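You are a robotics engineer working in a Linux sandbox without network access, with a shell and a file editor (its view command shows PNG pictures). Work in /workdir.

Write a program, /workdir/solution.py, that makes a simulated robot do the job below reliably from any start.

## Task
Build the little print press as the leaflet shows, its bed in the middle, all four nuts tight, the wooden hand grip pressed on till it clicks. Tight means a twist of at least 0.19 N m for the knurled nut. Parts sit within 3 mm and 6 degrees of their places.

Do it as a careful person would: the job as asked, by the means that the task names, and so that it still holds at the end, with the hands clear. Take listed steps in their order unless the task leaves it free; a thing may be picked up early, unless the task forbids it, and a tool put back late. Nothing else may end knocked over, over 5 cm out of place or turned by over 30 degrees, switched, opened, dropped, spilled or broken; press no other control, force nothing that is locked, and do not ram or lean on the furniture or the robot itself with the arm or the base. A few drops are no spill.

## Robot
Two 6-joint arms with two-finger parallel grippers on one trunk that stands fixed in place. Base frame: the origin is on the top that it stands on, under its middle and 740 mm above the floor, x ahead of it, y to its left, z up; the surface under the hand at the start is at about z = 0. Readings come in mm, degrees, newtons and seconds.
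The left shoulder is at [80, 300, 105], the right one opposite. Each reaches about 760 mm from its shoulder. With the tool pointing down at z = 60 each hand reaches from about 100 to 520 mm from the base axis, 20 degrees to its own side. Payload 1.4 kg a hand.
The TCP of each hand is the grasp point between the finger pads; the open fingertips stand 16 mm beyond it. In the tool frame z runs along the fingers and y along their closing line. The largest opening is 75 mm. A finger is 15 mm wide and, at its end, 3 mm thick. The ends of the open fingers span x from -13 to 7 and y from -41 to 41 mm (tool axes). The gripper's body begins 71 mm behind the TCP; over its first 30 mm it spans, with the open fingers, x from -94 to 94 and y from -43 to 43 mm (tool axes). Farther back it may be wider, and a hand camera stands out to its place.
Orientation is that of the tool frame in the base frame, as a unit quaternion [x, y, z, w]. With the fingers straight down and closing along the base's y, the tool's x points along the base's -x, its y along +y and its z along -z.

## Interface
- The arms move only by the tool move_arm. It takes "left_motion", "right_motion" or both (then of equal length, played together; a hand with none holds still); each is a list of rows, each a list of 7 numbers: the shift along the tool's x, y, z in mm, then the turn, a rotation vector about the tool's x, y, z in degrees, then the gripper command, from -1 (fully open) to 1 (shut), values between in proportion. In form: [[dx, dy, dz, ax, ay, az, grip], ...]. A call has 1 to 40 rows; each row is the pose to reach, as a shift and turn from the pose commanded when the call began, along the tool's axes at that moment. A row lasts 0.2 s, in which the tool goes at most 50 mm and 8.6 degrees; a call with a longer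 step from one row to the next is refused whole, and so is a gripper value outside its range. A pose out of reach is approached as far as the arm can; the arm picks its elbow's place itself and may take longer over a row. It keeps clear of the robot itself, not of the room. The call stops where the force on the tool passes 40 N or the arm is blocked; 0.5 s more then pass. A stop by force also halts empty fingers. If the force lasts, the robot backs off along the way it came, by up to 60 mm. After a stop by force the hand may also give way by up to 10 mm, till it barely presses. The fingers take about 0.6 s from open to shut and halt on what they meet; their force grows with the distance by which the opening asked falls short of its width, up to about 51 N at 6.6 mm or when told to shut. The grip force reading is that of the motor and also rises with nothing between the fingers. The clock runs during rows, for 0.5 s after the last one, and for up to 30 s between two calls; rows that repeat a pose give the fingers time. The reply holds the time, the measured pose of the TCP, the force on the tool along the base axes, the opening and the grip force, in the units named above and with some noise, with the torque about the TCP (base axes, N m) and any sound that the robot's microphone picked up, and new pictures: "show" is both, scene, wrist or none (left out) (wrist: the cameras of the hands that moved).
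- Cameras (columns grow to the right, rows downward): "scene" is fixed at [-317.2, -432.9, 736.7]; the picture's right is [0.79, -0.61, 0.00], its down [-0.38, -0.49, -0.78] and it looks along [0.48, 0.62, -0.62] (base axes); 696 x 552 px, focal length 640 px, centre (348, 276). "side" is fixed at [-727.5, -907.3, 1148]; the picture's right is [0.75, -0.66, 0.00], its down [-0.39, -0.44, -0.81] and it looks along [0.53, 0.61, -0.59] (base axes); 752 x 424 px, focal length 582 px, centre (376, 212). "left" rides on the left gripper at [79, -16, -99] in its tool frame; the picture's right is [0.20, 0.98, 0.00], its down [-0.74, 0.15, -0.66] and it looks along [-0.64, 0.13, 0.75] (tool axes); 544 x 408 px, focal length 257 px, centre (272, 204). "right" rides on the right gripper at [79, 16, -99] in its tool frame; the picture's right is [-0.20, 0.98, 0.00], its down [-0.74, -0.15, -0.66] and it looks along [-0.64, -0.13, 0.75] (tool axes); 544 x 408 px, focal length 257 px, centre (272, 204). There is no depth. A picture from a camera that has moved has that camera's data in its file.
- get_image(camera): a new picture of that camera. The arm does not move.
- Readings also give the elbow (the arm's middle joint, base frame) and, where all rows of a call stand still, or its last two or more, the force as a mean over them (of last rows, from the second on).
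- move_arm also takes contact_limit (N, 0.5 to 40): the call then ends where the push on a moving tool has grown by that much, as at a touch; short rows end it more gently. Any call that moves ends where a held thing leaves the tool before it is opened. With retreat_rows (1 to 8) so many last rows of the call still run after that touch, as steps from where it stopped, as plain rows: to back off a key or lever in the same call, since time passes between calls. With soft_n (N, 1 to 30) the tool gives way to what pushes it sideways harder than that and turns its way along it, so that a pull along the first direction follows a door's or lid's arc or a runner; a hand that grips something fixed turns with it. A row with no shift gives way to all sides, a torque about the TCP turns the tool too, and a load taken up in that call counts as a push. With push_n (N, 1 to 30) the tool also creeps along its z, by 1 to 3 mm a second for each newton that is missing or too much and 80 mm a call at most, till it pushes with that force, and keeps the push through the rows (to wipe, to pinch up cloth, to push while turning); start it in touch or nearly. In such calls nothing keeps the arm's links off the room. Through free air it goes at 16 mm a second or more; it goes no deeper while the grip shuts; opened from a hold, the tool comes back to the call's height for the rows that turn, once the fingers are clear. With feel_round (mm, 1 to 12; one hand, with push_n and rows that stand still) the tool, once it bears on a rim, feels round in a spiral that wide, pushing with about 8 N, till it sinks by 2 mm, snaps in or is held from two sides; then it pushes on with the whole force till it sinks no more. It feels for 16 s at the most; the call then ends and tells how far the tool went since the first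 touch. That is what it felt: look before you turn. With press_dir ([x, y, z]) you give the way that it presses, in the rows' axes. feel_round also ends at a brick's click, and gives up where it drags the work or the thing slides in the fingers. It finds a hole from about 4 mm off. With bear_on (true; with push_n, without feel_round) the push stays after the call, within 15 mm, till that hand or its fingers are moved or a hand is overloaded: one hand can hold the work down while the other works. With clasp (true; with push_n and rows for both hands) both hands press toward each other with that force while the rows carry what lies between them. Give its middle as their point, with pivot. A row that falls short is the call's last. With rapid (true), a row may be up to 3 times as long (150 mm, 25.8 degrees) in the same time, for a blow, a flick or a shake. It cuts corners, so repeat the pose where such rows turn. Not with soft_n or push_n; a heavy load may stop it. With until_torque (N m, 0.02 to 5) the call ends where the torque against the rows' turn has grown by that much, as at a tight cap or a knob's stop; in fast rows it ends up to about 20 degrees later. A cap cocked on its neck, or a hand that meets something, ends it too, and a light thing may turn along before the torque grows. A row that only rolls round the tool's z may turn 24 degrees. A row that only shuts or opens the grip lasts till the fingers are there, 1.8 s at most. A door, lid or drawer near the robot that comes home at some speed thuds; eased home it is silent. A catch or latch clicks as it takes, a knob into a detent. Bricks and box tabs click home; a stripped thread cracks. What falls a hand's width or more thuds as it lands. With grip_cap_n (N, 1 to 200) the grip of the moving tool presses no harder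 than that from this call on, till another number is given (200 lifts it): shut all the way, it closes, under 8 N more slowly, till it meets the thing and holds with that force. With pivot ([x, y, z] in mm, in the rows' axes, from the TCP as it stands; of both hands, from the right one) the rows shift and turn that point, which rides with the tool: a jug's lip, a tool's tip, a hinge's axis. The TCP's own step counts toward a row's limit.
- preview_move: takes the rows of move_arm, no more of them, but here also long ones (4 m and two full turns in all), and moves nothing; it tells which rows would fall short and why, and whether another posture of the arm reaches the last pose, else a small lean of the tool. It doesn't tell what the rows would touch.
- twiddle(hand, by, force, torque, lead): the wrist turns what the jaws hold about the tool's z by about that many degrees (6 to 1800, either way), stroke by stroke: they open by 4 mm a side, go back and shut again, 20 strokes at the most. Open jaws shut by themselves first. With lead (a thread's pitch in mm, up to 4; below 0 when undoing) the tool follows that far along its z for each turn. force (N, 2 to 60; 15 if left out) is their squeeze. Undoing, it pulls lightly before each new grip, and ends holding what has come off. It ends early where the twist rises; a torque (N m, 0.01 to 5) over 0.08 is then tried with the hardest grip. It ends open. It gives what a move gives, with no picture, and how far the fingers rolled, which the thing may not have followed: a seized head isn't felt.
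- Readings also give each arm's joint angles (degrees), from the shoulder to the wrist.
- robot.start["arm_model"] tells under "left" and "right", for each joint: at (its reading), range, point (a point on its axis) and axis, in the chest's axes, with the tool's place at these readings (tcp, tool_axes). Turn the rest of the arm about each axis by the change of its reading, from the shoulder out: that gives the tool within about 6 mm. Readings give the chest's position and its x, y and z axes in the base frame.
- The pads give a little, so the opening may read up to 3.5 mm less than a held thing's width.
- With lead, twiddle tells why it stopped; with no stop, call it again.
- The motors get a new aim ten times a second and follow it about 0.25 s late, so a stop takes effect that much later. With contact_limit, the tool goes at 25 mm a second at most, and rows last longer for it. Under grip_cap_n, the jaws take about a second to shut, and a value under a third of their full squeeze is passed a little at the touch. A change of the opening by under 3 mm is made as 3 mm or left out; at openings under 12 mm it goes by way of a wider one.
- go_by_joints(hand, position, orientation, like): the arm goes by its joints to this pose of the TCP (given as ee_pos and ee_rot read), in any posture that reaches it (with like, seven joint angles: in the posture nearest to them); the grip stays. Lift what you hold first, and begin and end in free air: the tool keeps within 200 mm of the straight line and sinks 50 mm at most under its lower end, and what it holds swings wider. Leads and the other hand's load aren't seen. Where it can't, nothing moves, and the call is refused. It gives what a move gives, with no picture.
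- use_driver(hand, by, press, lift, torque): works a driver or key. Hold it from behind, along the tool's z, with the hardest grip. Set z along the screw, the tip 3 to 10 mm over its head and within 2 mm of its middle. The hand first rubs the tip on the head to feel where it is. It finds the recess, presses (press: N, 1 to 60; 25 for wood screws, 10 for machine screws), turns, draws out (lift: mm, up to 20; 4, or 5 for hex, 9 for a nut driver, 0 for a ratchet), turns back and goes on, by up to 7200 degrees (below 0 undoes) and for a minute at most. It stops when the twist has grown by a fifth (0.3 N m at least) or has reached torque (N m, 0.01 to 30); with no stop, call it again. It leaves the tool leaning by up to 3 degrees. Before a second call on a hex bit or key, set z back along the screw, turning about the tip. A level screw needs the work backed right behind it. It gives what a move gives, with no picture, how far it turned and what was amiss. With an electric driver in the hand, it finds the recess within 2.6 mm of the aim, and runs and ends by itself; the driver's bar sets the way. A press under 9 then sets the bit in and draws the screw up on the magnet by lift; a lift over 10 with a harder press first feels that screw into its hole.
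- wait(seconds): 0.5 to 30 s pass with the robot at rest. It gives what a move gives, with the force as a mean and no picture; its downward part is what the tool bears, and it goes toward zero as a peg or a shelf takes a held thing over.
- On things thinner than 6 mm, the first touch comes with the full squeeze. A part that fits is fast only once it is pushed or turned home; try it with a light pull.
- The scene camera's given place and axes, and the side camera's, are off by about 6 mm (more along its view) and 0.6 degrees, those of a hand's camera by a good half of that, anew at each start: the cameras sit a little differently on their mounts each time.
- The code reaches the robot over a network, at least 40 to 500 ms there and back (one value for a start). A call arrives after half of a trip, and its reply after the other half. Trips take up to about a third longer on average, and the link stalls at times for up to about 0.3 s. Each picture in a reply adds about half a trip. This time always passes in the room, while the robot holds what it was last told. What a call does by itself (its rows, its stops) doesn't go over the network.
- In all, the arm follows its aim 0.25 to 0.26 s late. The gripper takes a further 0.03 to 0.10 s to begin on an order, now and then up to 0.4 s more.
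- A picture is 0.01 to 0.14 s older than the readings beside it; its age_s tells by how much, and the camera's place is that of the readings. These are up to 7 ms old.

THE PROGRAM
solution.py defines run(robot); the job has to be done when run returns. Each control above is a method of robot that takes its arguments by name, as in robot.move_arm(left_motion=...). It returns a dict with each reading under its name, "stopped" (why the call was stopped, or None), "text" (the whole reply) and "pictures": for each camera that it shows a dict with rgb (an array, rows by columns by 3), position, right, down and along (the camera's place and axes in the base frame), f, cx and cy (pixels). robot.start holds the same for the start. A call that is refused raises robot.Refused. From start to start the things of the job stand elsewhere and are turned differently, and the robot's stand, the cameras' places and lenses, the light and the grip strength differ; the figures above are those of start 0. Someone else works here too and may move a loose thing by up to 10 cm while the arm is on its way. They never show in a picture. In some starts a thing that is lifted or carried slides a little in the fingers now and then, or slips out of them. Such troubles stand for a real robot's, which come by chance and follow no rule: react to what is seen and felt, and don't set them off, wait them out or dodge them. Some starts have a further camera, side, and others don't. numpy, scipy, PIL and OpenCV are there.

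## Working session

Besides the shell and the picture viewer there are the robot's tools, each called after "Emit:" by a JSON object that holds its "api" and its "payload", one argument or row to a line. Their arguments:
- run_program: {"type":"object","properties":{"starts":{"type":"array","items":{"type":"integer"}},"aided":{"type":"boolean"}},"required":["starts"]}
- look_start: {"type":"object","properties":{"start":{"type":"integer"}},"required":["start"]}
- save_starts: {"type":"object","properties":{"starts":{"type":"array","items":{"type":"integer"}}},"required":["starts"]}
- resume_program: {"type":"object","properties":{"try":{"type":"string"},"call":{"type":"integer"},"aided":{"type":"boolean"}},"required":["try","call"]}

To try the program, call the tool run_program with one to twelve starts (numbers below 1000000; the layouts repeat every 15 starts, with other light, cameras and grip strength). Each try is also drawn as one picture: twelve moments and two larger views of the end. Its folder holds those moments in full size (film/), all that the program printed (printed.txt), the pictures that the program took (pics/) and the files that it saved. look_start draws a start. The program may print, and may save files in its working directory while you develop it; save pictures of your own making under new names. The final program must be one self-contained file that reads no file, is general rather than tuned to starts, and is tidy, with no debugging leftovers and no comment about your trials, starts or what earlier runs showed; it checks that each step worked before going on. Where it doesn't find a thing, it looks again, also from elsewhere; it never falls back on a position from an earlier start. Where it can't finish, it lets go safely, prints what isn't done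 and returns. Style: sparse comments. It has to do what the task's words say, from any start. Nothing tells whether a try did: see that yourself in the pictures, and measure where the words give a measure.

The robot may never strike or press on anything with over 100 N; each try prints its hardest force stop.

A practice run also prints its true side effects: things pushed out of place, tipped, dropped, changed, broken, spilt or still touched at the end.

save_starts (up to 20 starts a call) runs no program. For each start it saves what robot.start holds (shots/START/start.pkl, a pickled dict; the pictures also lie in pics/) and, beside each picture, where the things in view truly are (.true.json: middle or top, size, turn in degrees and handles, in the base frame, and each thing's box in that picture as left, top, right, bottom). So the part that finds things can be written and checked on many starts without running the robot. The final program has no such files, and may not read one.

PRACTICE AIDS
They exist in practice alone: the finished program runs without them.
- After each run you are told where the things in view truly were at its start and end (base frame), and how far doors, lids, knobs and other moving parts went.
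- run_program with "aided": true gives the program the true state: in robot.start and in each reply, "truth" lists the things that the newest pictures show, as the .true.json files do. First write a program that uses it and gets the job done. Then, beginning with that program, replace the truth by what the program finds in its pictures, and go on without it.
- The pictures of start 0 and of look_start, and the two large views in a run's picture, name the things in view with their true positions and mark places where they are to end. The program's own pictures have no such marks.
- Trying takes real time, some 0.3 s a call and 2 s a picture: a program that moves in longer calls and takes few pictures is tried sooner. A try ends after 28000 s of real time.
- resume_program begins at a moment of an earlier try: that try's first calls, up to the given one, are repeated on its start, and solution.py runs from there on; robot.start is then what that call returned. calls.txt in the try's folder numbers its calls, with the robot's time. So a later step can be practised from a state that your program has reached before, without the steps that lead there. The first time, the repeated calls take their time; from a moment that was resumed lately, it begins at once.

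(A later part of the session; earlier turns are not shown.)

```bash
cd /workdir && cat src/a_geom.py src/b_parts.py
```

```text
"""Assemble the little print press with two soft arms, guided by the hand cameras."""
import collections
import itertools

import cv2
import numpy as np
from scipy import ndimage
from scipy.spatial.transform import Rotation


# ---------------------------------------------------------------- geometry (mm, 4x4 poses)

EYE = np.eye(3)
UP = EYE[2]
RNG = np.random.default_rng(0)


def pose(rot=EYE, pos=(0, 0, 0)):
    m = np.eye(4)
    m[:3, :3], m[:3, 3] = rot, pos
    return m


def shift(x=0.0, y=0.0, z=0.0):
    return pose(pos=(x, y, z))


def turn(axis, degrees):
    c, s = np.cos(np.radians(degrees)), np.sin(np.radians(degrees))
    i, j = (axis + 1) % 3, (axis + 2) % 3
    m = np.eye(4)
    m[i, i], m[i, j], m[j, i], m[j, j] = c, -s, s, c
    return m


def flat(x, y, z, yaw):
    return shift(x, y, z) @ turn(2, yaw)


def inv(m):
    return pose(m[:3, :3].T, -m[:3, :3].T @ m[:3, 3])


def carry(m, points):
    return np.asarray(points) @ m[:3, :3].T + m[:3, 3]


def exp6(x):
    return pose(cv2.Rodrigues(np.array(x[3:], float))[0], x[:3])


def log6(m):
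    return np.r_[m[:3, 3], Rotation.from_matrix(m[:3, :3]).as_rotvec()]


def adjoint(m):
    """Takes a small motion from the axes of m into the axes that m is given in."""
    a = np.zeros((6, 6))
    a[:3, :3] = a[3:, 3:] = m[:3, :3]
    a[:3, 3:] = np.cross(EYE, m[:3, 3]) @ m[:3, :3]
    return a


def spread(mm, degrees):
    return np.diag(np.r_[np.broadcast_to(mm, 3), np.radians(np.broadcast_to(degrees, 3))] ** 2)


def apart(a, b):
    x = log6(inv(a) @ b)
    return np.linalg.norm(x[:3]), np.degrees(np.linalg.norm(x[3:]))


def between(a, b, mm, degrees):
    """Poses on the straight way from a to b, without a."""
    x = log6(inv(a) @ b)
    n = int(max(1, np.ceil(np.linalg.norm(x[:3]) / mm), np.ceil(np.degrees(np.linalg.norm(x[3:])) / degrees)))
    return [a @ exp6(x * i / n) for i in range(1, n + 1)]


def heading(m):
    return np.degrees(np.arctan2(m[1, 0], m[0, 0]))


def wrap(degrees, period=360):
    return (degrees + period / 2) % period - period / 2


DOWN = turn(1, 180)


def pointing(yaw, pitch=0.0, lean=0.0):
    """The tool's attitude: camera behind, looking along yaw, fingers pitched forward and leant aside."""
    return turn(2, yaw) @ turn(0, lean) @ turn(1, -pitch) @ DOWN


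class Shape:
    """Boxes and rods along the axes, with the edges that a camera can find on them."""

    def __init__(self, colour=None, rough=0.0):
        self.colour, self.rough = colour, rough
        self.centres, self.halves, self.axes = np.zeros((0, 3)), np.zeros((0, 3)), np.zeros((0, 3))
        self.painted = np.zeros(0, bool)
        self.lines, self.limbs = [], []

    def solid(self, centre, half, axis=None, painted=True):
        self.centres, self.halves = np.vstack([self.centres, centre]), np.vstack([self.halves, half])
        self.axes = np.vstack([self.axes, np.zeros(3) if axis is None else EYE[axis]])
        self.painted = np.r_[self.painted, painted]
        return self

    def line(self, p, q, step=3.0):
        p, d = np.array(p, float), np.subtract(q, p)
        n = max(1, int(np.linalg.norm(d) / step))
        self.lines.append((p + np.outer(np.arange(n) + 0.5, d / n), np.tile(d / np.linalg.norm(d), (n, 1)), np.zeros((n, 3))))
        return self

    def loop(self, corners, step=3.0):
        for p, q in zip(corners, np.roll(corners, -1, 0)):
            self.line(p, q, step)
        return self

    def ring(self, centre, axis, radius, n=14):
        a = (np.arange(n)[:, None] + 0.5) * 2 * np.pi / n
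        u, v = EYE[(axis + 1) % 3], EYE[(axis + 2) % 3]
        self.lines.append((centre + radius * (np.cos(a) * u + np.sin(a) * v), np.cos(a) * v - np.sin(a) * u, np.zeros((n, 3))))
        return self

    def prism(self, outline, half_width, step=3.0):
        """Edges of an outline in x and z, drawn out along y."""
        for y in (-half_width, half_width):
            self.loop([(x, y, z) for x, z in outline], step)
        for x, z in outline:
            self.line((x, -half_width, z), (x, half_width, z), step * 0.7)
        return self

    def slab(self, half_x, half_y, bottom, top, step=3.0):
        self.solid((0, 0, (bottom + top) / 2), (half_x, half_y, (top - bottom) / 2))
        return self.prism([(-half_x, bottom), (half_x, bottom), (half_x, top), (-half_x, top)], half_y, step)

    def rod(self, centre, axis, radius, low, high, step=3.0, painted=True):
        middle = np.array(centre, float) + EYE[axis] * (low + high) / 2
        self.solid(middle, np.where(EYE[axis] > 0, (high - low) / 2, radius), axis, painted)
        n = max(1, int((high - low) / step))
        self.limbs.append((middle, axis, radius, ((np.arange(n) + 0.5) / n - 0.5) * (high - low)))
        return self

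    def edges(self, eye):
        """Points on the edges, their directions, the way out for those on a rod's side, and each edge's number."""
        lines = list(self.lines)
        for middle, axis, radius, along in self.limbs:
            out = (eye - middle) * (1 - EYE[axis])
            k = min(1.0, radius / np.linalg.norm(out))
            out /= np.linalg.norm(out)
            for side in (1, -1):
                rim = np.tile(k * out + side * np.sqrt(1 - k * k) * np.cross(EYE[axis], out), (len(along), 1))
                lines.append((middle + radius * rim + np.outer(along, EYE[axis]), np.tile(EYE[axis], (len(along), 1)), rim))
        numbers = np.repeat(np.arange(len(lines)), [len(line[0]) for line in lines])
        return *map(np.vstack, zip(*lines)), numbers

    def entry(self, eye, points, grow=0.0):
        """For each solid and ray from eye to a point (reached at 1): where the ray goes in."""
        d = points - eye
        d = np.where(np.abs(d) < 1e-9, 1e-9, d)[None]
        o, half = (eye - self.centres)[:, None], self.halves[:, None] + grow
        a, b = (-half - o) / d, (half - o) / d
        near, far = np.minimum(a, b).max(2), np.maximum(a, b).min(2)
        rods = self.axes.any(1)
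        if rods.any():
            across = 1 - self.axes[rods][:, None]
            dd, od = (d * d * across).sum(2), (o[rods] * d * across).sum(2)
            root = od * od - dd * ((o[rods] ** 2 * across).sum(2) - (half[rods] * across).max(2) ** 2)
            width = np.sqrt(np.maximum(root, 0))
            near[rods] = np.where(root > 0, np.maximum(near[rods], (-od - width) / dd), np.inf)
            far[rods] = np.minimum(far[rods], (width - od) / dd)
        return np.where((near < far) & (far > 0), near, np.inf)

    def distance(self, points):
        d = np.abs(points[None] - self.centres[:, None])
        q = d - self.halves[:, None]
        rods = self.axes.any(1)
        if rods.any():
            axes, half = self.axes[rods][:, None], self.halves[rods][:, None]
            radial = np.sqrt((d[rods] ** 2 * (1 - axes)).sum(2)) - (half * (1 - axes)).max(2)
            q[rods] = np.stack([radial, (q[rods] * axes).sum(2), np.full_like(radial, -1e3)], 2)
        return (np.sqrt((np.maximum(q, 0) ** 2).sum(2)) + np.minimum(q.max(2), 0)).min(0)

    def moved(self, m):
        """A copy, turned by right angles and shifted."""
        shape, rot = Shape(self.colour, self.rough), m[:3, :3].round()
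        shape.centres, shape.painted = carry(m, self.centres), self.painted
        shape.halves, shape.axes = self.halves @ np.abs(rot.T), self.axes @ np.abs(rot.T)
        shape.lines = [(carry(m, points), tangents @ rot.T, outs) for points, tangents, outs in self.lines]
        shape.limbs = [(carry(m, middle), np.abs(rot[:, axis]).argmax(), *rest) for middle, axis, *rest in self.limbs]
        return shape

    def cages(self):
        """For each solid, points that span it."""
        box = np.array(list(itertools.product((1, -1), repeat=3)))
        drum = np.array([(z, np.cos(a), np.sin(a)) for z in (1, -1) for a in np.radians(np.arange(0, 360, 30))])
        return [centre + half * (np.roll(drum, axis.argmax(), 1) if axis.any() else box)
                for centre, half, axis in zip(self.centres, self.halves, self.axes)]

    def bounds(self):
        return (self.centres - self.halves).min(0), (self.centres + self.halves).max(0)

    def corners(self):
        return np.array(list(itertools.product(*np.transpose(self.bounds()))))

    def core(self):
        """Points spread through the painted solids."""
        points = RNG.uniform(*self.bounds(), (6000, 3))
        paint = Shape()
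        for i in np.flatnonzero(self.painted):
            paint.solid(self.centres[i], self.halves[i], self.axes[i].argmax() if self.axes[i].any() else None)
        return points[paint.distance(points) < 0][:400]

    def hull(self):
        """Points on the outside, for clearance checks."""
        points = np.vstack([self.edges(eye)[0] for eye in ((500, 900, 0), (-500, 0, 900))])[::2]
        return np.c_[points, np.zeros(len(points))]


# ---------------------------------------------------------------- the kit

PLATE, POST_TOP = 14.0, 109.0
THREAD, LEAD, TIGHT = 7.5, 1.25, 0.42
POST_X, POST_Y, FORK_X, FORK_Y = 52.0, 28.0, 31.2, 64.9
SIGNS = list(itertools.product((1, -1), repeat=2))


def base_shape():
    shape = Shape("black").slab(69.3, 89.5, 1.5, PLATE, 4)
    floor, top = PLATE + 21.8, PLATE + 34.6
    fork = ((-8.2, PLATE), (8.2, PLATE), (8.2, top), (3.6, top), (3.6, floor), (-3.6, floor), (-3.6, top), (-8.2, top))
    for sx, sy in SIGNS:
        x, y = sx * POST_X, sy * POST_Y
        shape.rod((x, y, 0), 2, 3.95, PLATE + 1, POST_TOP - 3, 4, False).ring((x, y, POST_TOP), 2, 3.0, 14)
        shape.solid((x, y, POST_TOP - 1.5), (3.3, 3.3, 1.5), 2, False)
        x, y = sx * FORK_X, sy * FORK_Y
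        shape.solid((x, y, (PLATE + floor) / 2), (2.4, 8.2, (floor - PLATE) / 2))
        for side in (1, -1):
            shape.solid((x, y + side * 5.9, (PLATE + top) / 2), (2.4, 2.3, (top - PLATE) / 2))
            shape.loop([(x + side * 2.4, y + dy, z) for dy, z in fork], 5)
    return shape


def block_shape(colour, height, notch):
    shape = Shape(colour).solid((0, 0, (height - notch) / 2), (40, 8, (height - notch) / 2))
    cut = [(4.6, height), (4.6, height - notch), (-4.6, height - notch), (-4.6, height)] if notch else []
    shape.prism([(-39.85, 0), (39.85, 0), (39.85, height)] + cut + [(-39.85, height)], 7.88, 2.5)
    for side in (1, -1):
        if notch:
            shape.solid((side * 22.3, 0, height - notch / 2), (17.7, 8, notch / 2))
        shape.ring((side * POST_Y, 0, height), 2, 4.7, 20).ring((side * POST_Y, 0, 0), 2, 4.7, 20)
    return shape


def roller_shape(colour, radius, face, half, pin, back, front):
    shape = Shape(colour).rod((0, 0, 0), 0, radius, 1 - half, half - 1, 5).solid((0, 0, 0), (half, face, face), 0, False)
    for side, end in ((-1, back), (1, front)):
        shape.ring((side * half, 0, 0), 0, face, int(14 + 2 * radius)).ring((side * end, 0, 0), 0, pin - 0.7, 8)
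        shape.rod((0, 0, 0), 0, pin, *sorted((side * half, side * end)), 3, False)
    return shape


def bed_shape():
    return Shape("clay").slab(85.8, 27.75, 0, 8).loop([(30.8, 18.6, 8), (-30.8, 18.6, 8), (-30.8, -18.6, 8), (30.8, -18.6, 8)])


def lino_shape():
    shape = Shape("grey").slab(29.9, 17.9, 0, 8, 2)
    shape.painted[0] = False
    return shape.solid((0, 0, 7.6), (29.95, 17.95, 0.45))


def nut_shape():
    shape = Shape("black", 0.35).rod((0, 0, 0), 2, 12.45, 6, 16, 2).solid((0, 0, 3), (8, 8, 3), 2)
    shape.ring((0, 0, 16), 2, 12.45, 46).ring((0, 0, 6), 2, 12.45, 46).ring((0, 0, 0), 2, 8, 16)
    return shape.ring((0, 0, 16), 2, 4.5, 10).ring((0, 0, 0), 2, 4.5, 10)


def wheel_shape():
    shape = Shape("walnut", 0.4).rod((0, 0, 0), 0, 26, -8.5, 8.5, 2).ring((-8.5, 0, 0), 0, 4.1, 16)
    shape.rod((0, 0, 0), 0, 9.8, 8.5, 12.3, 2, False).ring((12.3, 0, 0), 0, 9.8, 20)
    return shape.ring((-8.5, 0, 0), 0, 26, 50).ring((8.5, 0, 0), 0, 26, 50)


def rack_shape():
    """The board and cradles round the brass roller."""
    shape = Shape().solid((0, 20, 2.5), (73, 106, 2.5))
    for side, (y, x) in itertools.product((1, -1), ((-60, 50), (0, 50), (55, 32), (105, 32))):
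        shape.solid((side * x, y, 13), (4, 8, 13))
    return shape


class Kind:
    """A sort of part in one way of lying. Its x runs along it, and the fingers close along its y.

    along, lows: where the fingertips may take it. turns: the turns that leave it as it was.
    perches: the heights of its origin on its stand. seats: its places on the base. entry: how
    far from its seat it first meets its guides.
    """

    def __init__(self, name, shape, count=1, perches=(), width=0, along=(0,), lows=(), turns=((0, 0), (180, 0)),
                 seats=(), entry=0.0, stand=None):
        self.name, self.shape, self.count, self.perches, self.width = name, shape, count, perches, width
        self.seats, self.entry, self.stand, self.home, self.slots = seats, entry, stand, self, (0,)
        self.family, self.frame, self.tumbles = self, np.eye(4), []
        self.turns = [(turn(2, yaw) @ turn(0, roll), abs(roll) / 20) for yaw, roll in turns]
        self.rolls = any(roll for yaw, roll in turns)
        self.period = min([yaw for yaw, roll in turns if yaw] + [360])
        self.size, self.rise = np.ptp(shape.bounds(), axis=0).max(), max(0.0, -shape.bounds()[0][2])
        self.span = min(self.size / 2, 45) if self.size > 55 else 0
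        self.core, self.hull = shape.core(), shape.hull()
        self.grips = []
        for yaw in (0, 180) if self.period == 360 else (0,):
            for s, low, pitch in itertools.product(along, lows, PITCHES):
                attitude = pointing(yaw, pitch)
                tips = carry(attitude, [(7.5, 0, 16), (-5, 0, 16), (-17, 0, 2)])[:, 2].min()
                grip = shift(s - 10 * attitude[0, 2], 0, low - tips) @ attitude
                cost = abs(s - along[0]) / 18 + abs(low - lows[0]) / 7 + (abs(pitch - 10) / 22) ** 1.5
                self.grips.append((cost, grip))
        self.grips.sort(key=lambda option: option[0])

    def tumble(self, rot, along, lows, turns=((0, 0),), colour=None):
        """Add a way in which the part may lie after a fall."""
        low, high = self.shape.moved(rot).bounds()
        frame = shift(*-(low + high)[:2] / 2, -low[2]) @ rot
        kind = Kind(self.name, self.shape.moved(frame), 0, (), high[1] - low[1], along, lows, turns)
        kind.family, kind.frame = self, frame
        if colour:
            kind.shape.colour, kind.shape.painted = colour, np.ones_like(kind.shape.painted)
        self.tumbles.append(kind)


PITCHES = (-45, -30, -20, -10, 0, 8, 15, 22, 30, 40, 50)
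ROLLS = (0, 15, -15, 30, -30)
ROLLING = tuple(itertools.product((0, 180), ROLLS))
EITHER_WAY, ROUND = ((0, 0), (180, 0)), tuple((yaw, 0) for yaw in range(0, 360, 20))
BLOCK_ALONG = (0, 8, -8, 16, -16)


def block_seats(level):
    return [flat(side * POST_X, 0, PLATE + level, 90) for side in (1, -1)]


BASE = Kind("press base", base_shape())
LEAFLET = Shape().solid((45, 0, 150), (55, 222, 160))
SHORT = Kind("short bearing block", block_shape("teal", 21.9, 8.7), 2, (), 16, BLOCK_ALONG, (10, 13),
             seats=block_seats(0), entry=POST_TOP - PLATE)
GUIDE = Kind("white guide roller", roller_shape("white", 5.6, 4.9, 28.1, 3.0, 38, 38), 2, (11, 21), 12, (0, 10, -10), (-3.5,),
             ROLLING, [flat(0, side * FORK_Y, PLATE + 24.2, 0) for side in (1, -1)], 16.5)
STEEL = Kind("steel roller", roller_shape("grey", 12.9, 12.2, 43, 3.9, 61, 61), 1, (22,), 26, (0, 7, -7, 14), (-8, -6),
             ROLLING, [flat(0, 0, PLATE + 17.2, 0)], 17.5)
BED = Kind("bed", bed_shape(), 1, (13,), 56, (0, 15, -15, 30, -30, 42, -42, 48, -48), (-2.5, 2),
           seats=[flat(0, 0, PLATE + 30.2, 90)], entry=4.5, stand=Shape().solid((0, 0, 6.5), (60, 22, 6.5)))
LINO = Kind("lino block", lino_shape(), 1, (), 36, (0, 10, -10), (4.5,),
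            seats=[flat(0, 0, PLATE + 35.2, 90)], entry=3)
TALL = Kind("tall bearing block", block_shape("red", 38.4, 8.4), 2, (), 16, BLOCK_ALONG, (16, 22, 27),
            seats=block_seats(22), entry=POST_TOP - PLATE - 22)
BRASS = Kind("brass roller", roller_shape("brass", 12.9, 12.2, 43, 3.9, 61, 80), 1, (22,), 26, (0, 7, -7, 14, -14), (-8, -6),
             tuple((0, roll) for roll in ROLLS), [flat(0, 0, PLATE + 56.1, yaw) for yaw in (0, 180)], 17.5, rack_shape())
YOKE = Kind("yoke", block_shape("yellow", 19.8, 0), 2, (), 16, BLOCK_ALONG + (22, -22), (4, 7.5, 11),
            seats=block_seats(60.5), entry=POST_TOP - PLATE - 60.5)
NUT = Kind("nut", nut_shape(), 4, (), 25, (0,), (7,), ROUND,
           [shift(sx * POST_X, sy * POST_Y, PLATE + 80.5) for sx, sy in SIGNS], POST_TOP - PLATE - 80.5)
WHEEL = Kind("hand grip", wheel_shape(), 1, (31,), 52, (0,), (-8,), ((0, 0), (0, 30), (0, -30)),
             [flat(side * 71.5, 0, PLATE + 56.1, 90 - 90 * side) for side in (1, -1)], 17,
             Shape().solid((0, 0, 2.5), (28, 33, 2.5)).solid((11.8, 0, 8), (2, 26, 7)).solid((-11.8, 0, 8), (2, 26, 7)))
GUIDE.home, GUIDE.slots = BRASS, (55, 105)
STEEL.home, STEEL.slots = BRASS, (-60,)
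# How short of their seats these are let go, and how much more is allowed.
STOPS = {NUT: (THREAD, 3.0), WHEEL: (1.5, 3.5)}
BED_ENDS = Kind("bed", BED.shape, 1, (), 56, (79, -79, 70, -70), (2, 5.5))
PARTS = (SHORT, GUIDE, STEEL, BED, LINO, TALL, BRASS, YOKE, NUT, WHEEL)

ENDS = (26, -26, 18, -18, 0)
for block in (SHORT, TALL, YOKE):
    block.tumble(turn(0, 90), ENDS, (3,), EITHER_WAY if block is YOKE else ((0, 0),))
    block.tumble(turn(1, 90), (0,), (62, 55), EITHER_WAY if block is YOKE else ((0, 0),))
    if block is not YOKE:
        block.tumble(turn(0, 180), ENDS, (block.shape.bounds()[1][2] - 16,), EITHER_WAY)
BED.tumble(turn(0, 180), (45, -45, 60, -60, 30, -30), (1.8,), EITHER_WAY)
LINO.tumble(turn(0, 180), (18, -18, 12, -12), (1.8,), EITHER_WAY, "pale")
NUT.tumble(turn(0, 180), (0,), (2,), ROUND)
NUT.tumble(turn(1, 90), (3,), (7,))
WHEEL.tumble(turn(1, -90), (0,), (2,), ROUND)
WHEEL.tumble(turn(1, 90), (0,), (5,), ROUND)
# Paints that can be taken for each other.
ALIKE = (("black",), ("teal",), ("red",), ("yellow", "brass"), ("grey", "white"), ("clay",), ("walnut",), ("pale",))
```

```bash
cd /workdir && cat src/c_vision.py src/d_body.py
```

```text
# ---------------------------------------------------------------- pictures

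def ramp(x, low, high):
    return np.clip((x - low) / (high - low), 0, 1)


# How much a pixel looks like each paint, from log(R/G), log(B/G) and log(G) less those of the table.
PAINTS = {
    "teal": lambda a, b, g: ramp(-a, 0.4, 0.7),
    "red": lambda a, b, g: ramp(a, 0.32, 0.55),
    "yellow": lambda a, b, g: ramp(-b, 0.25, 0.55) * ramp(-a, -0.35, -0.25),
    "brass": lambda a, b, g: ramp(-b, 0.12, 0.35) * ramp(-a, -0.45, -0.3),
    "black": lambda a, b, g: ramp(b - a, 0.2, 0.45) * ramp(-g, 0.0, 0.35) * ramp(a, -0.6, -0.45),
    "grey": lambda a, b, g: ramp(b - a, 0.2, 0.45) * ramp(g, -0.85, -0.5) * ramp(a, -0.6, -0.45),
    "white": lambda a, b, g: ramp(b - a, 0.2, 0.42) * ramp(g, -0.3, 0.1) * ramp(a, -0.6, -0.45),
    "clay": lambda a, b, g: ramp(a + 0.4 * b, 0.05, 0.12) * ramp(-a, -0.45, -0.33) * ramp(g, -1.3, -0.9),
    "walnut": lambda a, b, g: ramp(-g + 2 * (a + 0.6 * b), 0.55, 1.0) * ramp(-a, -0.5, -0.35) * ramp(a, -0.13, -0.03),
    "pale": lambda a, b, g: ramp(b, 0.03, 0.1) * ramp(-b, -0.33, -0.25) * ramp(g, -0.3, -0.05),
    "paper": lambda a, b, g: ramp(b - a, 0.3, 0.48) * ramp(g, -0.7, -0.4),
}
GAMMA = 2.2


def blur(image, sigma):
    return cv2.GaussianBlur(image, (0, 0), sigma)


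def lookup(image, uv, how=cv2.INTER_LINEAR):
    return cv2.remap(image, np.asarray(uv, np.float32), None, how, borderMode=cv2.BORDER_CONSTANT)


class View:
    """One picture, with the maps that searching and fitting need."""

    def __init__(self, picture):
        self.rgb = np.asarray(picture["rgb"], np.float32)
        self.f, self.centre = picture["f"], np.array([picture["cx"], picture["cy"]]) - 0.5
        axes = np.c_[picture["right"], picture["down"], picture["along"]]
        self.camera = pose(Rotation.from_matrix(axes).as_matrix(), picture["position"])
        self.free = np.zeros(self.rgb.shape[:2], np.uint8)
        self.free[3:-3, 3:-3] = 1
        log = np.log(blur(self.rgb, 0.7) + 6)
        tint = np.dstack([log[..., 0] - log[..., 1], log[..., 2] - log[..., 1], log[..., 1]])
        wood = tint[::4, ::4].reshape(-1, 3)
        wood = wood[(np.abs(wood - (0.3, -0.52, 4.9)) < (0.13, 0.18, 0.75)).all(1)]
        self.tint = tint - np.float32(np.median(wood, 0) if len(wood) > 150 else (0.29, -0.48, 4.85))
        self.smooth = blur(self.rgb, 0.6)
        gx, gy = (cv2.Sobel(self.smooth, -1, *order, scale=1 / 8) for order in ((1, 0), (0, 1)))
        xx, yy, xy = (gx * gx).sum(2), (gy * gy).sum(2), (gx * gy).sum(2)
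        self.grain = np.dstack([xx - yy, 2 * xy]) / (xx + yy + 60)[..., None]
        self.linear = blur(255 * (self.rgb / 255) ** GAMMA, 0.5)
        self.paints, self.maps = {}, {}

    def paint(self, colour):
        if colour not in self.paints:
            self.paints[colour] = PAINTS[colour](*self.tint.transpose(2, 0, 1)).astype(np.float32)
        return self.paints[colour]

    def cues(self, colour, sigma):
        """The direction of the edges and the slope of a paint, blurred."""
        key = colour, round(3 * np.log(sigma))
        if key not in self.maps:
            paint = self.paint(colour) if colour else np.zeros_like(self.free, np.float32)
            maps = np.dstack([self.grain] + [cv2.Sobel(paint, -1, *order, scale=0.4) for order in ((1, 0), (0, 1))])
            sigma = np.exp(key[1] / 3)
            self.maps[key] = blur(maps * self.free[..., None], sigma) * np.float32(np.hypot(1, 0.7 * sigma))
        return self.maps[key]

    def project(self, points):
        return points[..., :2] / np.maximum(points[..., 2:], 1) * self.f + self.centre

    def rays(self, uv):
        uv = np.asarray(uv, float)
        return np.concatenate([(uv - self.centre) / self.f, np.ones_like(uv[..., :1])], -1)

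    def on_level(self, uv, z):
        d = self.rays(uv) @ self.camera[:3, :3].T
        return self.camera[:3, 3] + d * (z - self.camera[2, 3]) / np.minimum(d[..., 2:], -1e-3)

    def shows(self, points):
        return lookup(self.free, self.project(points)[None], cv2.INTER_NEAREST)[0] > 0

    def cover(self, mask, cages, at, margin=1):
        """Clear the mask within the hull of each set of points."""
        for points in cages:
            points = carry(inv(self.camera) @ at, points)
            points = points[points[:, 2] > 5]
            if len(points) > 2:
                hull = cv2.convexHull(np.int32(np.clip(self.project(points), -3000, 3000).round()))
                cv2.fillConvexPoly(mask, hull, 0)
                cv2.polylines(mask, [hull], True, 0, 2 * margin)


class Outline:
    """The edges of a shape that should show, given its pose in the camera's axes."""

    def __init__(self, view, shape, seen, others):
        eye = inv(seen)[:3, 3]
        points, tangents, outs, numbers = shape.edges(eye)
        self.whole = shape.entry(eye, points, -0.3).min(0, initial=np.inf) >= 1
        keep = self.whole & view.shows(carry(seen, points))
        for other, at in others:
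            if keep.any():
                own = inv(at) @ seen
                hidden = other.entry(carry(own, eye), carry(own, points[keep]), 0.8).min(0) < 1
                keep[np.flatnonzero(keep)[hidden]] = False
        self.share = keep.sum() / max(1, self.whole.sum())
        points, tangents, outs, numbers = points[keep], tangents[keep], outs[keep], numbers[keep]
        uv = view.project(carry(seen, points))
        along = view.project(carry(seen, points + 0.1 * tangents)) - uv
        length = np.linalg.norm(along, axis=1)
        keep = length > 0.008 * view.f / np.linalg.norm(eye)
        self.points, self.uv, self.outs = points[keep], uv[keep], outs[keep]
        self.members = numbers[keep, None] == np.unique(numbers[keep])
        self.weights = self.members @ (self.members.sum(0) + 3.0) ** -0.5
        self.normals = (along[keep] / length[keep, None])[:, ::-1] * (1, -1)
        self.inward = np.zeros(len(self.uv))
        if shape.colour and len(self.uv):
            for side in (1, -1):
                ends = carry(inv(seen), view.rays(self.uv + 1.2 * side * self.normals))
                hits = shape.entry(eye, ends)
                self.inward += side * (np.isfinite(hits.min(0)) & shape.painted[hits.argmin(0)])

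    def slopes(self, view, seen):
        """How a small motion of the shape moves each edge across itself, in pixels."""
        p = carry(seen, self.points)
        push = np.c_[self.normals, -(self.normals * p[:, :2]).sum(1) / p[:, 2]] * view.f / p[:, 2:] @ seen[:3, :3]
        return np.c_[push, np.cross(self.points, push)]

    def pattern(self, count):
        """Some of the samples, and the weights with which the picture's cues there count for a match."""
        pick = RNG.permutation(len(self.uv))[:count]
        (nx, ny), inward, weights = self.normals[pick].T, self.inward[pick], self.weights[pick, None]
        return pick, np.float32(np.c_[nx * nx - ny * ny, 2 * nx * ny, inward * nx, inward * ny] * weights / weights.sum()).ravel()

    def match(self, view, reach):
        """Offset and strength of the nearest clear edge across each sample."""
        t = np.arange(-reach - 1.5, reach + 1.51, 0.5)
        across = self.uv[:, None] + t[:, None] * self.normals[:, None]
        along = self.normals[:, None, ::-1] * (1, -1)
        slope = []
        for image in (view.smooth, view.linear):
            profile = sum(lookup(image, across + k * along, cv2.INTER_CUBIC) for k in (-1, 0, 1)) / 3
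            slope.append(np.linalg.norm(profile[:, 2:] - profile[:, :-2], axis=2))
        t, rows = t[2:-2], np.arange(len(self.uv))
        before, here, after = slope[1][:, :-2], slope[1][:, 1:-1], slope[1][:, 2:]
        strength = slope[0][:, 1:-1] * ((here >= before) & (here > after))
        best = (np.sqrt(strength) * np.exp(-(t / reach) ** 2)).argmax(1)
        a, b, c = before[rows, best], here[rows, best], after[rows, best]
        offset = t[best] + 0.25 * (a - c) / np.minimum(a - 2 * b + c, -1e-6)
        return offset, np.sqrt(ramp(strength[rows, best], 3.5, 24))


class Fit:
    """Where a shape stands in a picture: a wide search over the doubt, then a fit to the edges."""

    def __init__(self, view, shape, guess, doubt, others=(), odds=0.0):
        self.view, self.shape, self.others, self.odds = view, shape, others, odds
        self.guess, self.seen, self.prior = guess, guess, np.linalg.inv(doubt)
        self.info, self.quality, self.colour, self.share = np.zeros((6, 6)), 0.0, 0.0, 0.0
        self.outline = Outline(view, shape, guess, others)
        if len(self.outline.uv) >= 12:
            self.search(doubt)
            self.refine()

    def search(self, doubt):
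        view, line = self.view, self.outline
        slopes = line.slopes(view, self.guess)
        gain = slopes.T @ slopes / len(slopes)
        width = np.sqrt(np.trace(gain @ doubt))
        if width < 0.8:
            return
        pick, weights = line.pattern(170)
        points = line.points[pick]
        tries = RNG.multivariate_normal(np.zeros(6), doubt * 1.5, 1600)
        tries[0] = 0
        sigma = np.clip(width / 3, 1.2, 6)
        while True:
            rot = self.guess[:3, :3] @ Rotation.from_rotvec(tries[:, 3:]).as_matrix()
            uv = view.project(points @ rot.transpose(0, 2, 1) + carry(self.guess, tries[:, :3])[:, None])
            score = lookup(view.cues(self.shape.colour, sigma), uv).reshape(len(tries), -1) @ weights
            score -= 0.005 * ((tries @ self.prior) * tries).sum(1)
            best = tries[np.argsort(-score)[:24]]
            if sigma < 0.9:
                break
            near = np.linalg.inv(self.prior * 2 + gain * 3 / sigma ** 2)
            tries = np.vstack([best, np.repeat(best, 28, 0) + RNG.multivariate_normal(np.zeros(6), near, 24 * 28)])
            sigma *= 0.7
        self.seen = self.guess @ exp6(best[0])

    def refine(self):
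        view = self.view
        rough = self.shape.rough * view.f / np.linalg.norm(self.seen[:3, 3])
        for reach in np.add((2.5, 2.0, 1.5, 1.5), rough):
            line = self.outline = Outline(view, self.shape, self.seen, self.others)
            if len(line.uv) < 12:
                self.info, self.quality = np.zeros((6, 6)), 0.0
                return
            offset, strength = line.match(view, reach)
            slopes, x = line.slopes(view, self.seen), np.zeros(7)
            # Shading makes rods look thinner or thicker: that is the seventh unknown.
            slopes = np.c_[slopes, (slopes[:, :3] * line.outs).sum(1)]
            pull = np.r_[self.prior @ log6(inv(self.guess) @ self.seen), 0]
            for _ in range(4):
                weight = strength ** 2 / (1 + ((offset - slopes @ x) / (0.4 * reach)) ** 2) ** 2 / 0.3 ** 2
                # The samples of one edge share part of their error.
                shared = weight[:, None] * line.members
                weighted = weight[:, None] * slopes - shared @ (shared.T @ slopes / (shared.sum(0)[:, None] + 0.25 ** -2))
                info = weighted.T @ slopes + np.diag([0] * 6 + [3.0])
                x = np.linalg.solve(info + np.pad(self.prior, (0, 1)), weighted.T @ offset - pull)
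            self.info = info[:6, :6] - np.outer(info[:6, 6], info[:6, 6]) / info[6, 6]
            self.seen = self.seen @ exp6(x[:6])
            self.quality = np.average(np.minimum(1, 2 * strength) * (np.abs(offset - slopes @ x) < 0.8 + rough / 2), weights=line.weights)
        self.share = line.share
        if self.shape.colour:
            self.weigh_colour()

    def merit(self):
        away = log6(inv(self.guess) @ self.seen)
        return self.quality + 0.3 * self.colour - 0.006 * away @ self.prior @ away - self.odds

    def covers(self, pixels):
        """The share of these pixels that the shape accounts for."""
        back = inv(self.seen)
        return np.isfinite(self.shape.entry(back[:3, 3], carry(back, self.view.rays(pixels[::5])), 1).min(0)).mean()

    def weigh_colour(self):
        """How much more of the paint lies inside the outline than just outside it."""
        view, line = self.view, self.outline
        rim = line.inward != 0
        if rim.any():
            inward = (line.inward[:, None] * line.normals)[rim]
            inside, deeper, outside = lookup(view.paint(self.shape.colour), [line.uv[rim] + k * inward for k in (2, 5, -2.5)])
            self.colour = np.mean(np.maximum(inside, deeper) - outside)


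def proposals(view, kind, pixels, level):
    """Poses at which a thing of this kind matches the picture best, on this patch of paint."""
    centre = kind.core.mean(0)
    middle = view.on_level(pixels.mean(0), level + centre[2])
    size = kind.size * view.f / np.linalg.norm(middle - view.camera[:3, 3])
    spots = pixels[RNG.integers(len(pixels), size=260)] + RNG.normal(0, size / 30, (260, 2))
    spots[:100] = pixels.mean(0) + RNG.normal(0, size / 16, (100, 2))
    cues, found = view.cues(kind.shape.colour, np.clip(size / 32, 1.2, 6)), []
    for yaw in range(0, kind.period, 10) if kind.period > 20 else (0,):
        seen = inv(view.camera) @ flat(*middle, yaw) @ shift(*-centre)
        line = Outline(view, kind.shape, seen, ())
        if line.share > 0.45 and len(line.uv) >= 12:
            pick, weights = line.pattern(130)
            scores = lookup(cues, line.uv[pick] - pixels.mean(0) + spots[:, None]).reshape(len(spots), -1) @ weights
            found.append((scores.max(), yaw, flat(*view.on_level(spots[scores.argmax()], level + centre[2]), yaw) @ shift(*-centre)))
    best = []
    for score, yaw, at in sorted(found, key=lambda option: -option[0]):
        if all(abs(wrap(yaw - other[1], kind.period)) > 25 and score > 0.7 * other[0] for other in best):
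            best.append((score, yaw, at))
    return [(score, at) for score, _, at in best[:3]]


# ---------------------------------------------------------------- the arms' build

LINKS = ((20, 0, 0), (0, 0, 264), (245, 0, 60), (74, 0, 0), (0, 0, 0), (166.3, 0, -44))
JOINT_AXES = (2, 1, 1, 1, 2, 0)
LOW, HIGH = np.array([-173, -88, -88, -88, -88, -118]), np.array([148, 118, 85, 88, 88, 118])
OPEN = 75.0
# A finger's cross-sections: z, front x, back x, thickness.
FINGER = np.array([(16, 7.5, -5, 3), (2, 7.5, -17.3, 5), (-7, 7.5, -23.3, 6.5), (-31, 8, -41, 15.2),
                   (-53, 9, -67, 25), (-63, 10, -90, 25)])
# Balls round the arm: the joint that carries each, its centre and its radius.
LINK_BALLS = ((1, (0, 0, 190), 38), (2, (0, 0, 0), 50), (2, (55, 0, 55), 48), (2, (120, 0, 60), 38), (2, (185, 0, 60), 38),
              (3, (0, 0, 0), 46), (3, (40, 0, 40), 36), (3, (74, 0, 55), 38), (3, (74, 0, 0), 38))


def frames(foot, q):
    """The frame of each joint, and last that of the tool."""
    m, out = shift(*foot), []
    for axis, angle, link in zip(JOINT_AXES, q, LINKS):
        m = m @ turn(axis, angle)
        out.append(m)
        m = m @ shift(*link)
    return out + [m @ turn(1, 90)]


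def joints(foot, tool):
    """The joint angles for tool poses; a pose out of reach gets a stretched elbow."""
    wrist = tool[..., :3, :] @ (-44, 0, -166.3, 1) - foot
    swing = np.arctan2(wrist[..., 1], wrist[..., 0])
    c, s = np.cos(swing)[..., None], np.sin(swing)[..., None]
    ahead, aside = c * tool[..., 0, :] + s * tool[..., 1, :], c * tool[..., 1, :] - s * tool[..., 0, :]
    pitch = np.arctan2(-tool[..., 2, 2], ahead[..., 2])
    out = np.hypot(wrist[..., 0], wrist[..., 1]) - 20 - 74 * np.cos(pitch)
    up, fore = wrist[..., 2] + 74 * np.sin(pitch), np.hypot(245, 60)
    bend = np.arccos(np.clip((out ** 2 + up ** 2 - 264 ** 2 - fore ** 2) / (2 * 264 * fore), -1, 1))
    shoulder = np.arctan2(out, up) - np.arctan2(fore * np.sin(bend), 264 + fore * np.cos(bend))
    elbow = bend - np.arctan2(245, 60)
    return np.degrees(np.stack([swing, shoulder, elbow, pitch - shoulder - elbow, np.arcsin(np.clip(aside[..., 2], -1, 1)),
                                np.arctan2(aside[..., 0], aside[..., 1])], -1))


def leeway(foot, q):
    """Degrees left to the nearest joint limit, or to a nearly stretched elbow."""
    q = q * (np.sign(foot[1]), 1, 1, 1, 1, 1)
    return np.minimum(np.minimum(q - LOW, HIGH - q).min(-1), (q[..., 2] + 56) / 2)


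def jacobian(chain):
    """The tool's motion in its own axes for a degree of each joint."""
    back = inv(chain[-1])
    return np.radians(np.transpose([adjoint(back @ m)[:, 3 + axis] for m, axis in zip(chain, JOINT_AXES)]))


def gravity_load(chain):
    """Rough torque of the arm's weight on the shoulder, elbow and first two wrist joints (N m)."""
    at = [m[:3, 3] for m in chain]
    masses = (((at[1] + at[2]) / 2, 10), ((at[2] + at[3]) / 2, 10), (at[4], 7), (carry(chain[6], (-35, 0, -90)), 8))
    return np.array([np.cross(sum((p - at[j]) * weight for p, weight in masses[j - 1:]), -UP) @ chain[j][:3, JOINT_AXES[j]]
                     for j in range(1, 5)]) / 1000


def finger_points():
    points = []
    for z in np.linspace(16, -63, 18):
        front, back, thick = (np.interp(-z, -FINGER[:, 0], FINGER[:, i]) for i in (1, 2, 3))
        points += [(x, y, z, 0) for x in np.linspace(back, front, int((front - back) / 5) + 2) for y in (0, thick)]
        points += [(x, y, z, 0) for y in np.linspace(0, thick, int(thick / 5) + 2)[1:-1] for x in (back, front)]
    return np.array(points)


FINGER_POINTS = finger_points()
PALM = np.array([(x, y, z, 6) for x in np.linspace(-87, 4, 12) for y in np.linspace(-44, 44, 12) for z in (-69, -82)
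                 if z == -69 or abs(y) == 44 or x in (-87, 4)])


def housing_balls(sign):
    """The gripper's motor, the camera and its stick."""
    return np.array([(-44, 0, -105, 36), (-44, 0, -140, 36), (5, -8 * sign, -125, 16), (30, -11 * sign, -120, 14),
                     (55, -14 * sign, -115, 14), (85, -17 * sign, -107, 25)], float)


def hand_balls(sign, gap):
    finger = FINGER_POINTS + (0, gap / 2, 0, 0)
    return np.vstack([finger, finger * (1, -1, 1, 1), PALM, housing_balls(sign)])


def hand_shape(sign, gap):
    shape = Shape().solid((-41.5, 0, -75.5), (51.5, 50, 12.5))
    for side, z in itertools.product((1, -1), (-60, -52, -44, -36, -28, -20, -12, -4, 4, 12)):
        front, back, thick = (np.interp(2 - z, -FINGER[:, 0], FINGER[:, i]) for i in (1, 2, 3))
        shape.solid(((front + back) / 2, side * (gap + thick) / 2, z), ((front - back) / 2, thick / 2, 4))
    for *centre, radius in housing_balls(sign):
        shape.solid(centre, (radius,) * 3, 2)
    return shape


def link_balls(chain):
    return np.array([(*carry(chain[j], centre), radius) for j, centre, radius in LINK_BALLS])


def placed(m, balls):
    return np.c_[carry(m, balls[:, :3]), balls[:, 3]]


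def finger_outline():
    """The open fingers' outline as the hand camera sees it."""
    shape = Shape().solid((0, 0, -80), (30, 40, 1))
    for side in (1, -1):
        inner = [(x, side * OPEN / 2, z) for x, z in ((7, 16), (-4.8, 16), (-17.3, 2), (-23.3, -7), (-37.3, -27))]
        outer = [(7, side * (OPEN / 2 + y), z) for y, z in ((0, 16), (2.55, 16), (6.35, -7), (15.1, -31))]
        for corners in (inner, outer):
            for p, q in zip(corners, corners[1:]):
                shape.line(p, q, 1.4)
    return shape


FINGERS = Kind("fingers", finger_outline())


def trunk_shape(feet):
    shape = Shape().solid((0, 0, 30), (58, 58, 30), 2).solid((-10, 0, 400), (42, 42, 400), 2)
    for x, y, z in feet:
        shape.solid((x, y, 32), (42, 42, 32), 2).solid((x + 8, y, z), (52, 52, 45), 2).solid((x, y, 2), (40, 102, 2))
    return shape


class Room:
    """What one arm has to keep clear of."""

    FAR = 36.0

    def __init__(self, arm, obstacles, left_edge):
        self.arm, self.left_edge = arm, left_edge
        self.obstacles = [(shape, inv(at)) for shape, at in obstacles]
        boxes = np.array([carry(at, shape.corners()) for shape, at in obstacles])
        self.lows, self.highs = boxes.min(1), boxes.max(1)

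    def gap_to(self, balls):
        points, radii = balls[:, :3], balls[:, 3]
        low, high = points - (radii + self.FAR)[:, None], points + (radii + self.FAR)[:, None]
        least = self.FAR
        for i in np.flatnonzero(((self.lows < high.max(0)) & (self.highs > low.min(0))).all(1)):
            near = ((high > self.lows[i]) & (low < self.highs[i])).all(1)
            if near.any():
                shape, back = self.obstacles[i]
                least = min(least, (shape.distance(carry(back, points[near])) - radii[near]).min())
        return least

    def clearance(self, q, hand):
        chain = frames(self.arm.foot, q)
        hand, links = placed(chain[-1], hand), link_balls(chain)
        both = np.vstack([hand, links])
        own = carry(inv(chain[1]), hand[:, :3])
        own[:, 2] -= np.clip(own[:, 2], 0, 264)
        return min((both[:, 2] - both[:, 3]).min(), self.left_edge - (both[:, 1] + both[:, 3]).max(),
                   (np.linalg.norm(own, axis=1) - hand[:, 3]).min() - 40, self.gap_to(hand), self.gap_to(links))

    def route(self, start, goal, hand):
        """Joint angles to pass on a clear way from start to goal, or None."""
        foot = self.arm.foot
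        ends = [(frames(foot, q)[-1][:3, 3], self.clearance(q, hand) - 1.5) for q in (start, goal)]

        def clear(a, b):
            length, t = np.radians(np.abs(b - a)) @ (480, 450, 400, 260, 190, 110) + 1, 0.0
            while t < 1:
                q = a + t * (b - a)
                tcp = frames(foot, q)[-1][:3, 3]
                spare = self.clearance(q, hand) - min(16, *(c + 0.2 * np.linalg.norm(tcp - p) for p, c in ends))
                if spare < 0:
                    return False
                t += (spare + 9) / length
            return True

        def tucked(q, share):
            return q + share * (np.r_[q[0], -8, -8, 75, 0, q[5]] - q)

        def allowed(q):
            return leeway(foot, q) >= min(4, leeway(foot, start), leeway(foot, goal))

        for a, b in sorted(itertools.product((0, 0.2, 0.45, 0.7, 1), repeat=2), key=sum):
            stops = [start, tucked(start, a), tucked(goal, b), goal]
            if all(map(allowed, stops)) and all(clear(p, q) for p, q in zip(stops, stops[1:]) if np.any(p != q)):
                return stops
        # Else grow a tree of ways from each end till the two meet.
        trees = [[start]], [[goal]]
        for step in range(700):
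            near, far = trees[step % 2], trees[1 - step % 2]
            way = near[RNG.integers(len(near))]
            if RNG.random() < 0.4:
                q = joints(foot, shift(*RNG.normal((0, 0, 40), 22)) @ frames(foot, way[-1])[-1])
            else:
                q = tucked(way[-1], RNG.random() / 2) + RNG.normal(0, (14, 10, 10, 8, 12, 22)) * RNG.random()
            if allowed(q) and clear(way[-1], q):
                near.append(way + [q])
                rest = min(far, key=lambda other: np.abs(other[-1] - q).max() + RNG.uniform(0, 30))
                if clear(q, rest[-1]):
                    stops = near[-1] + rest[::-1]
                    return stops[::-1] if step % 2 else stops
        return None
```

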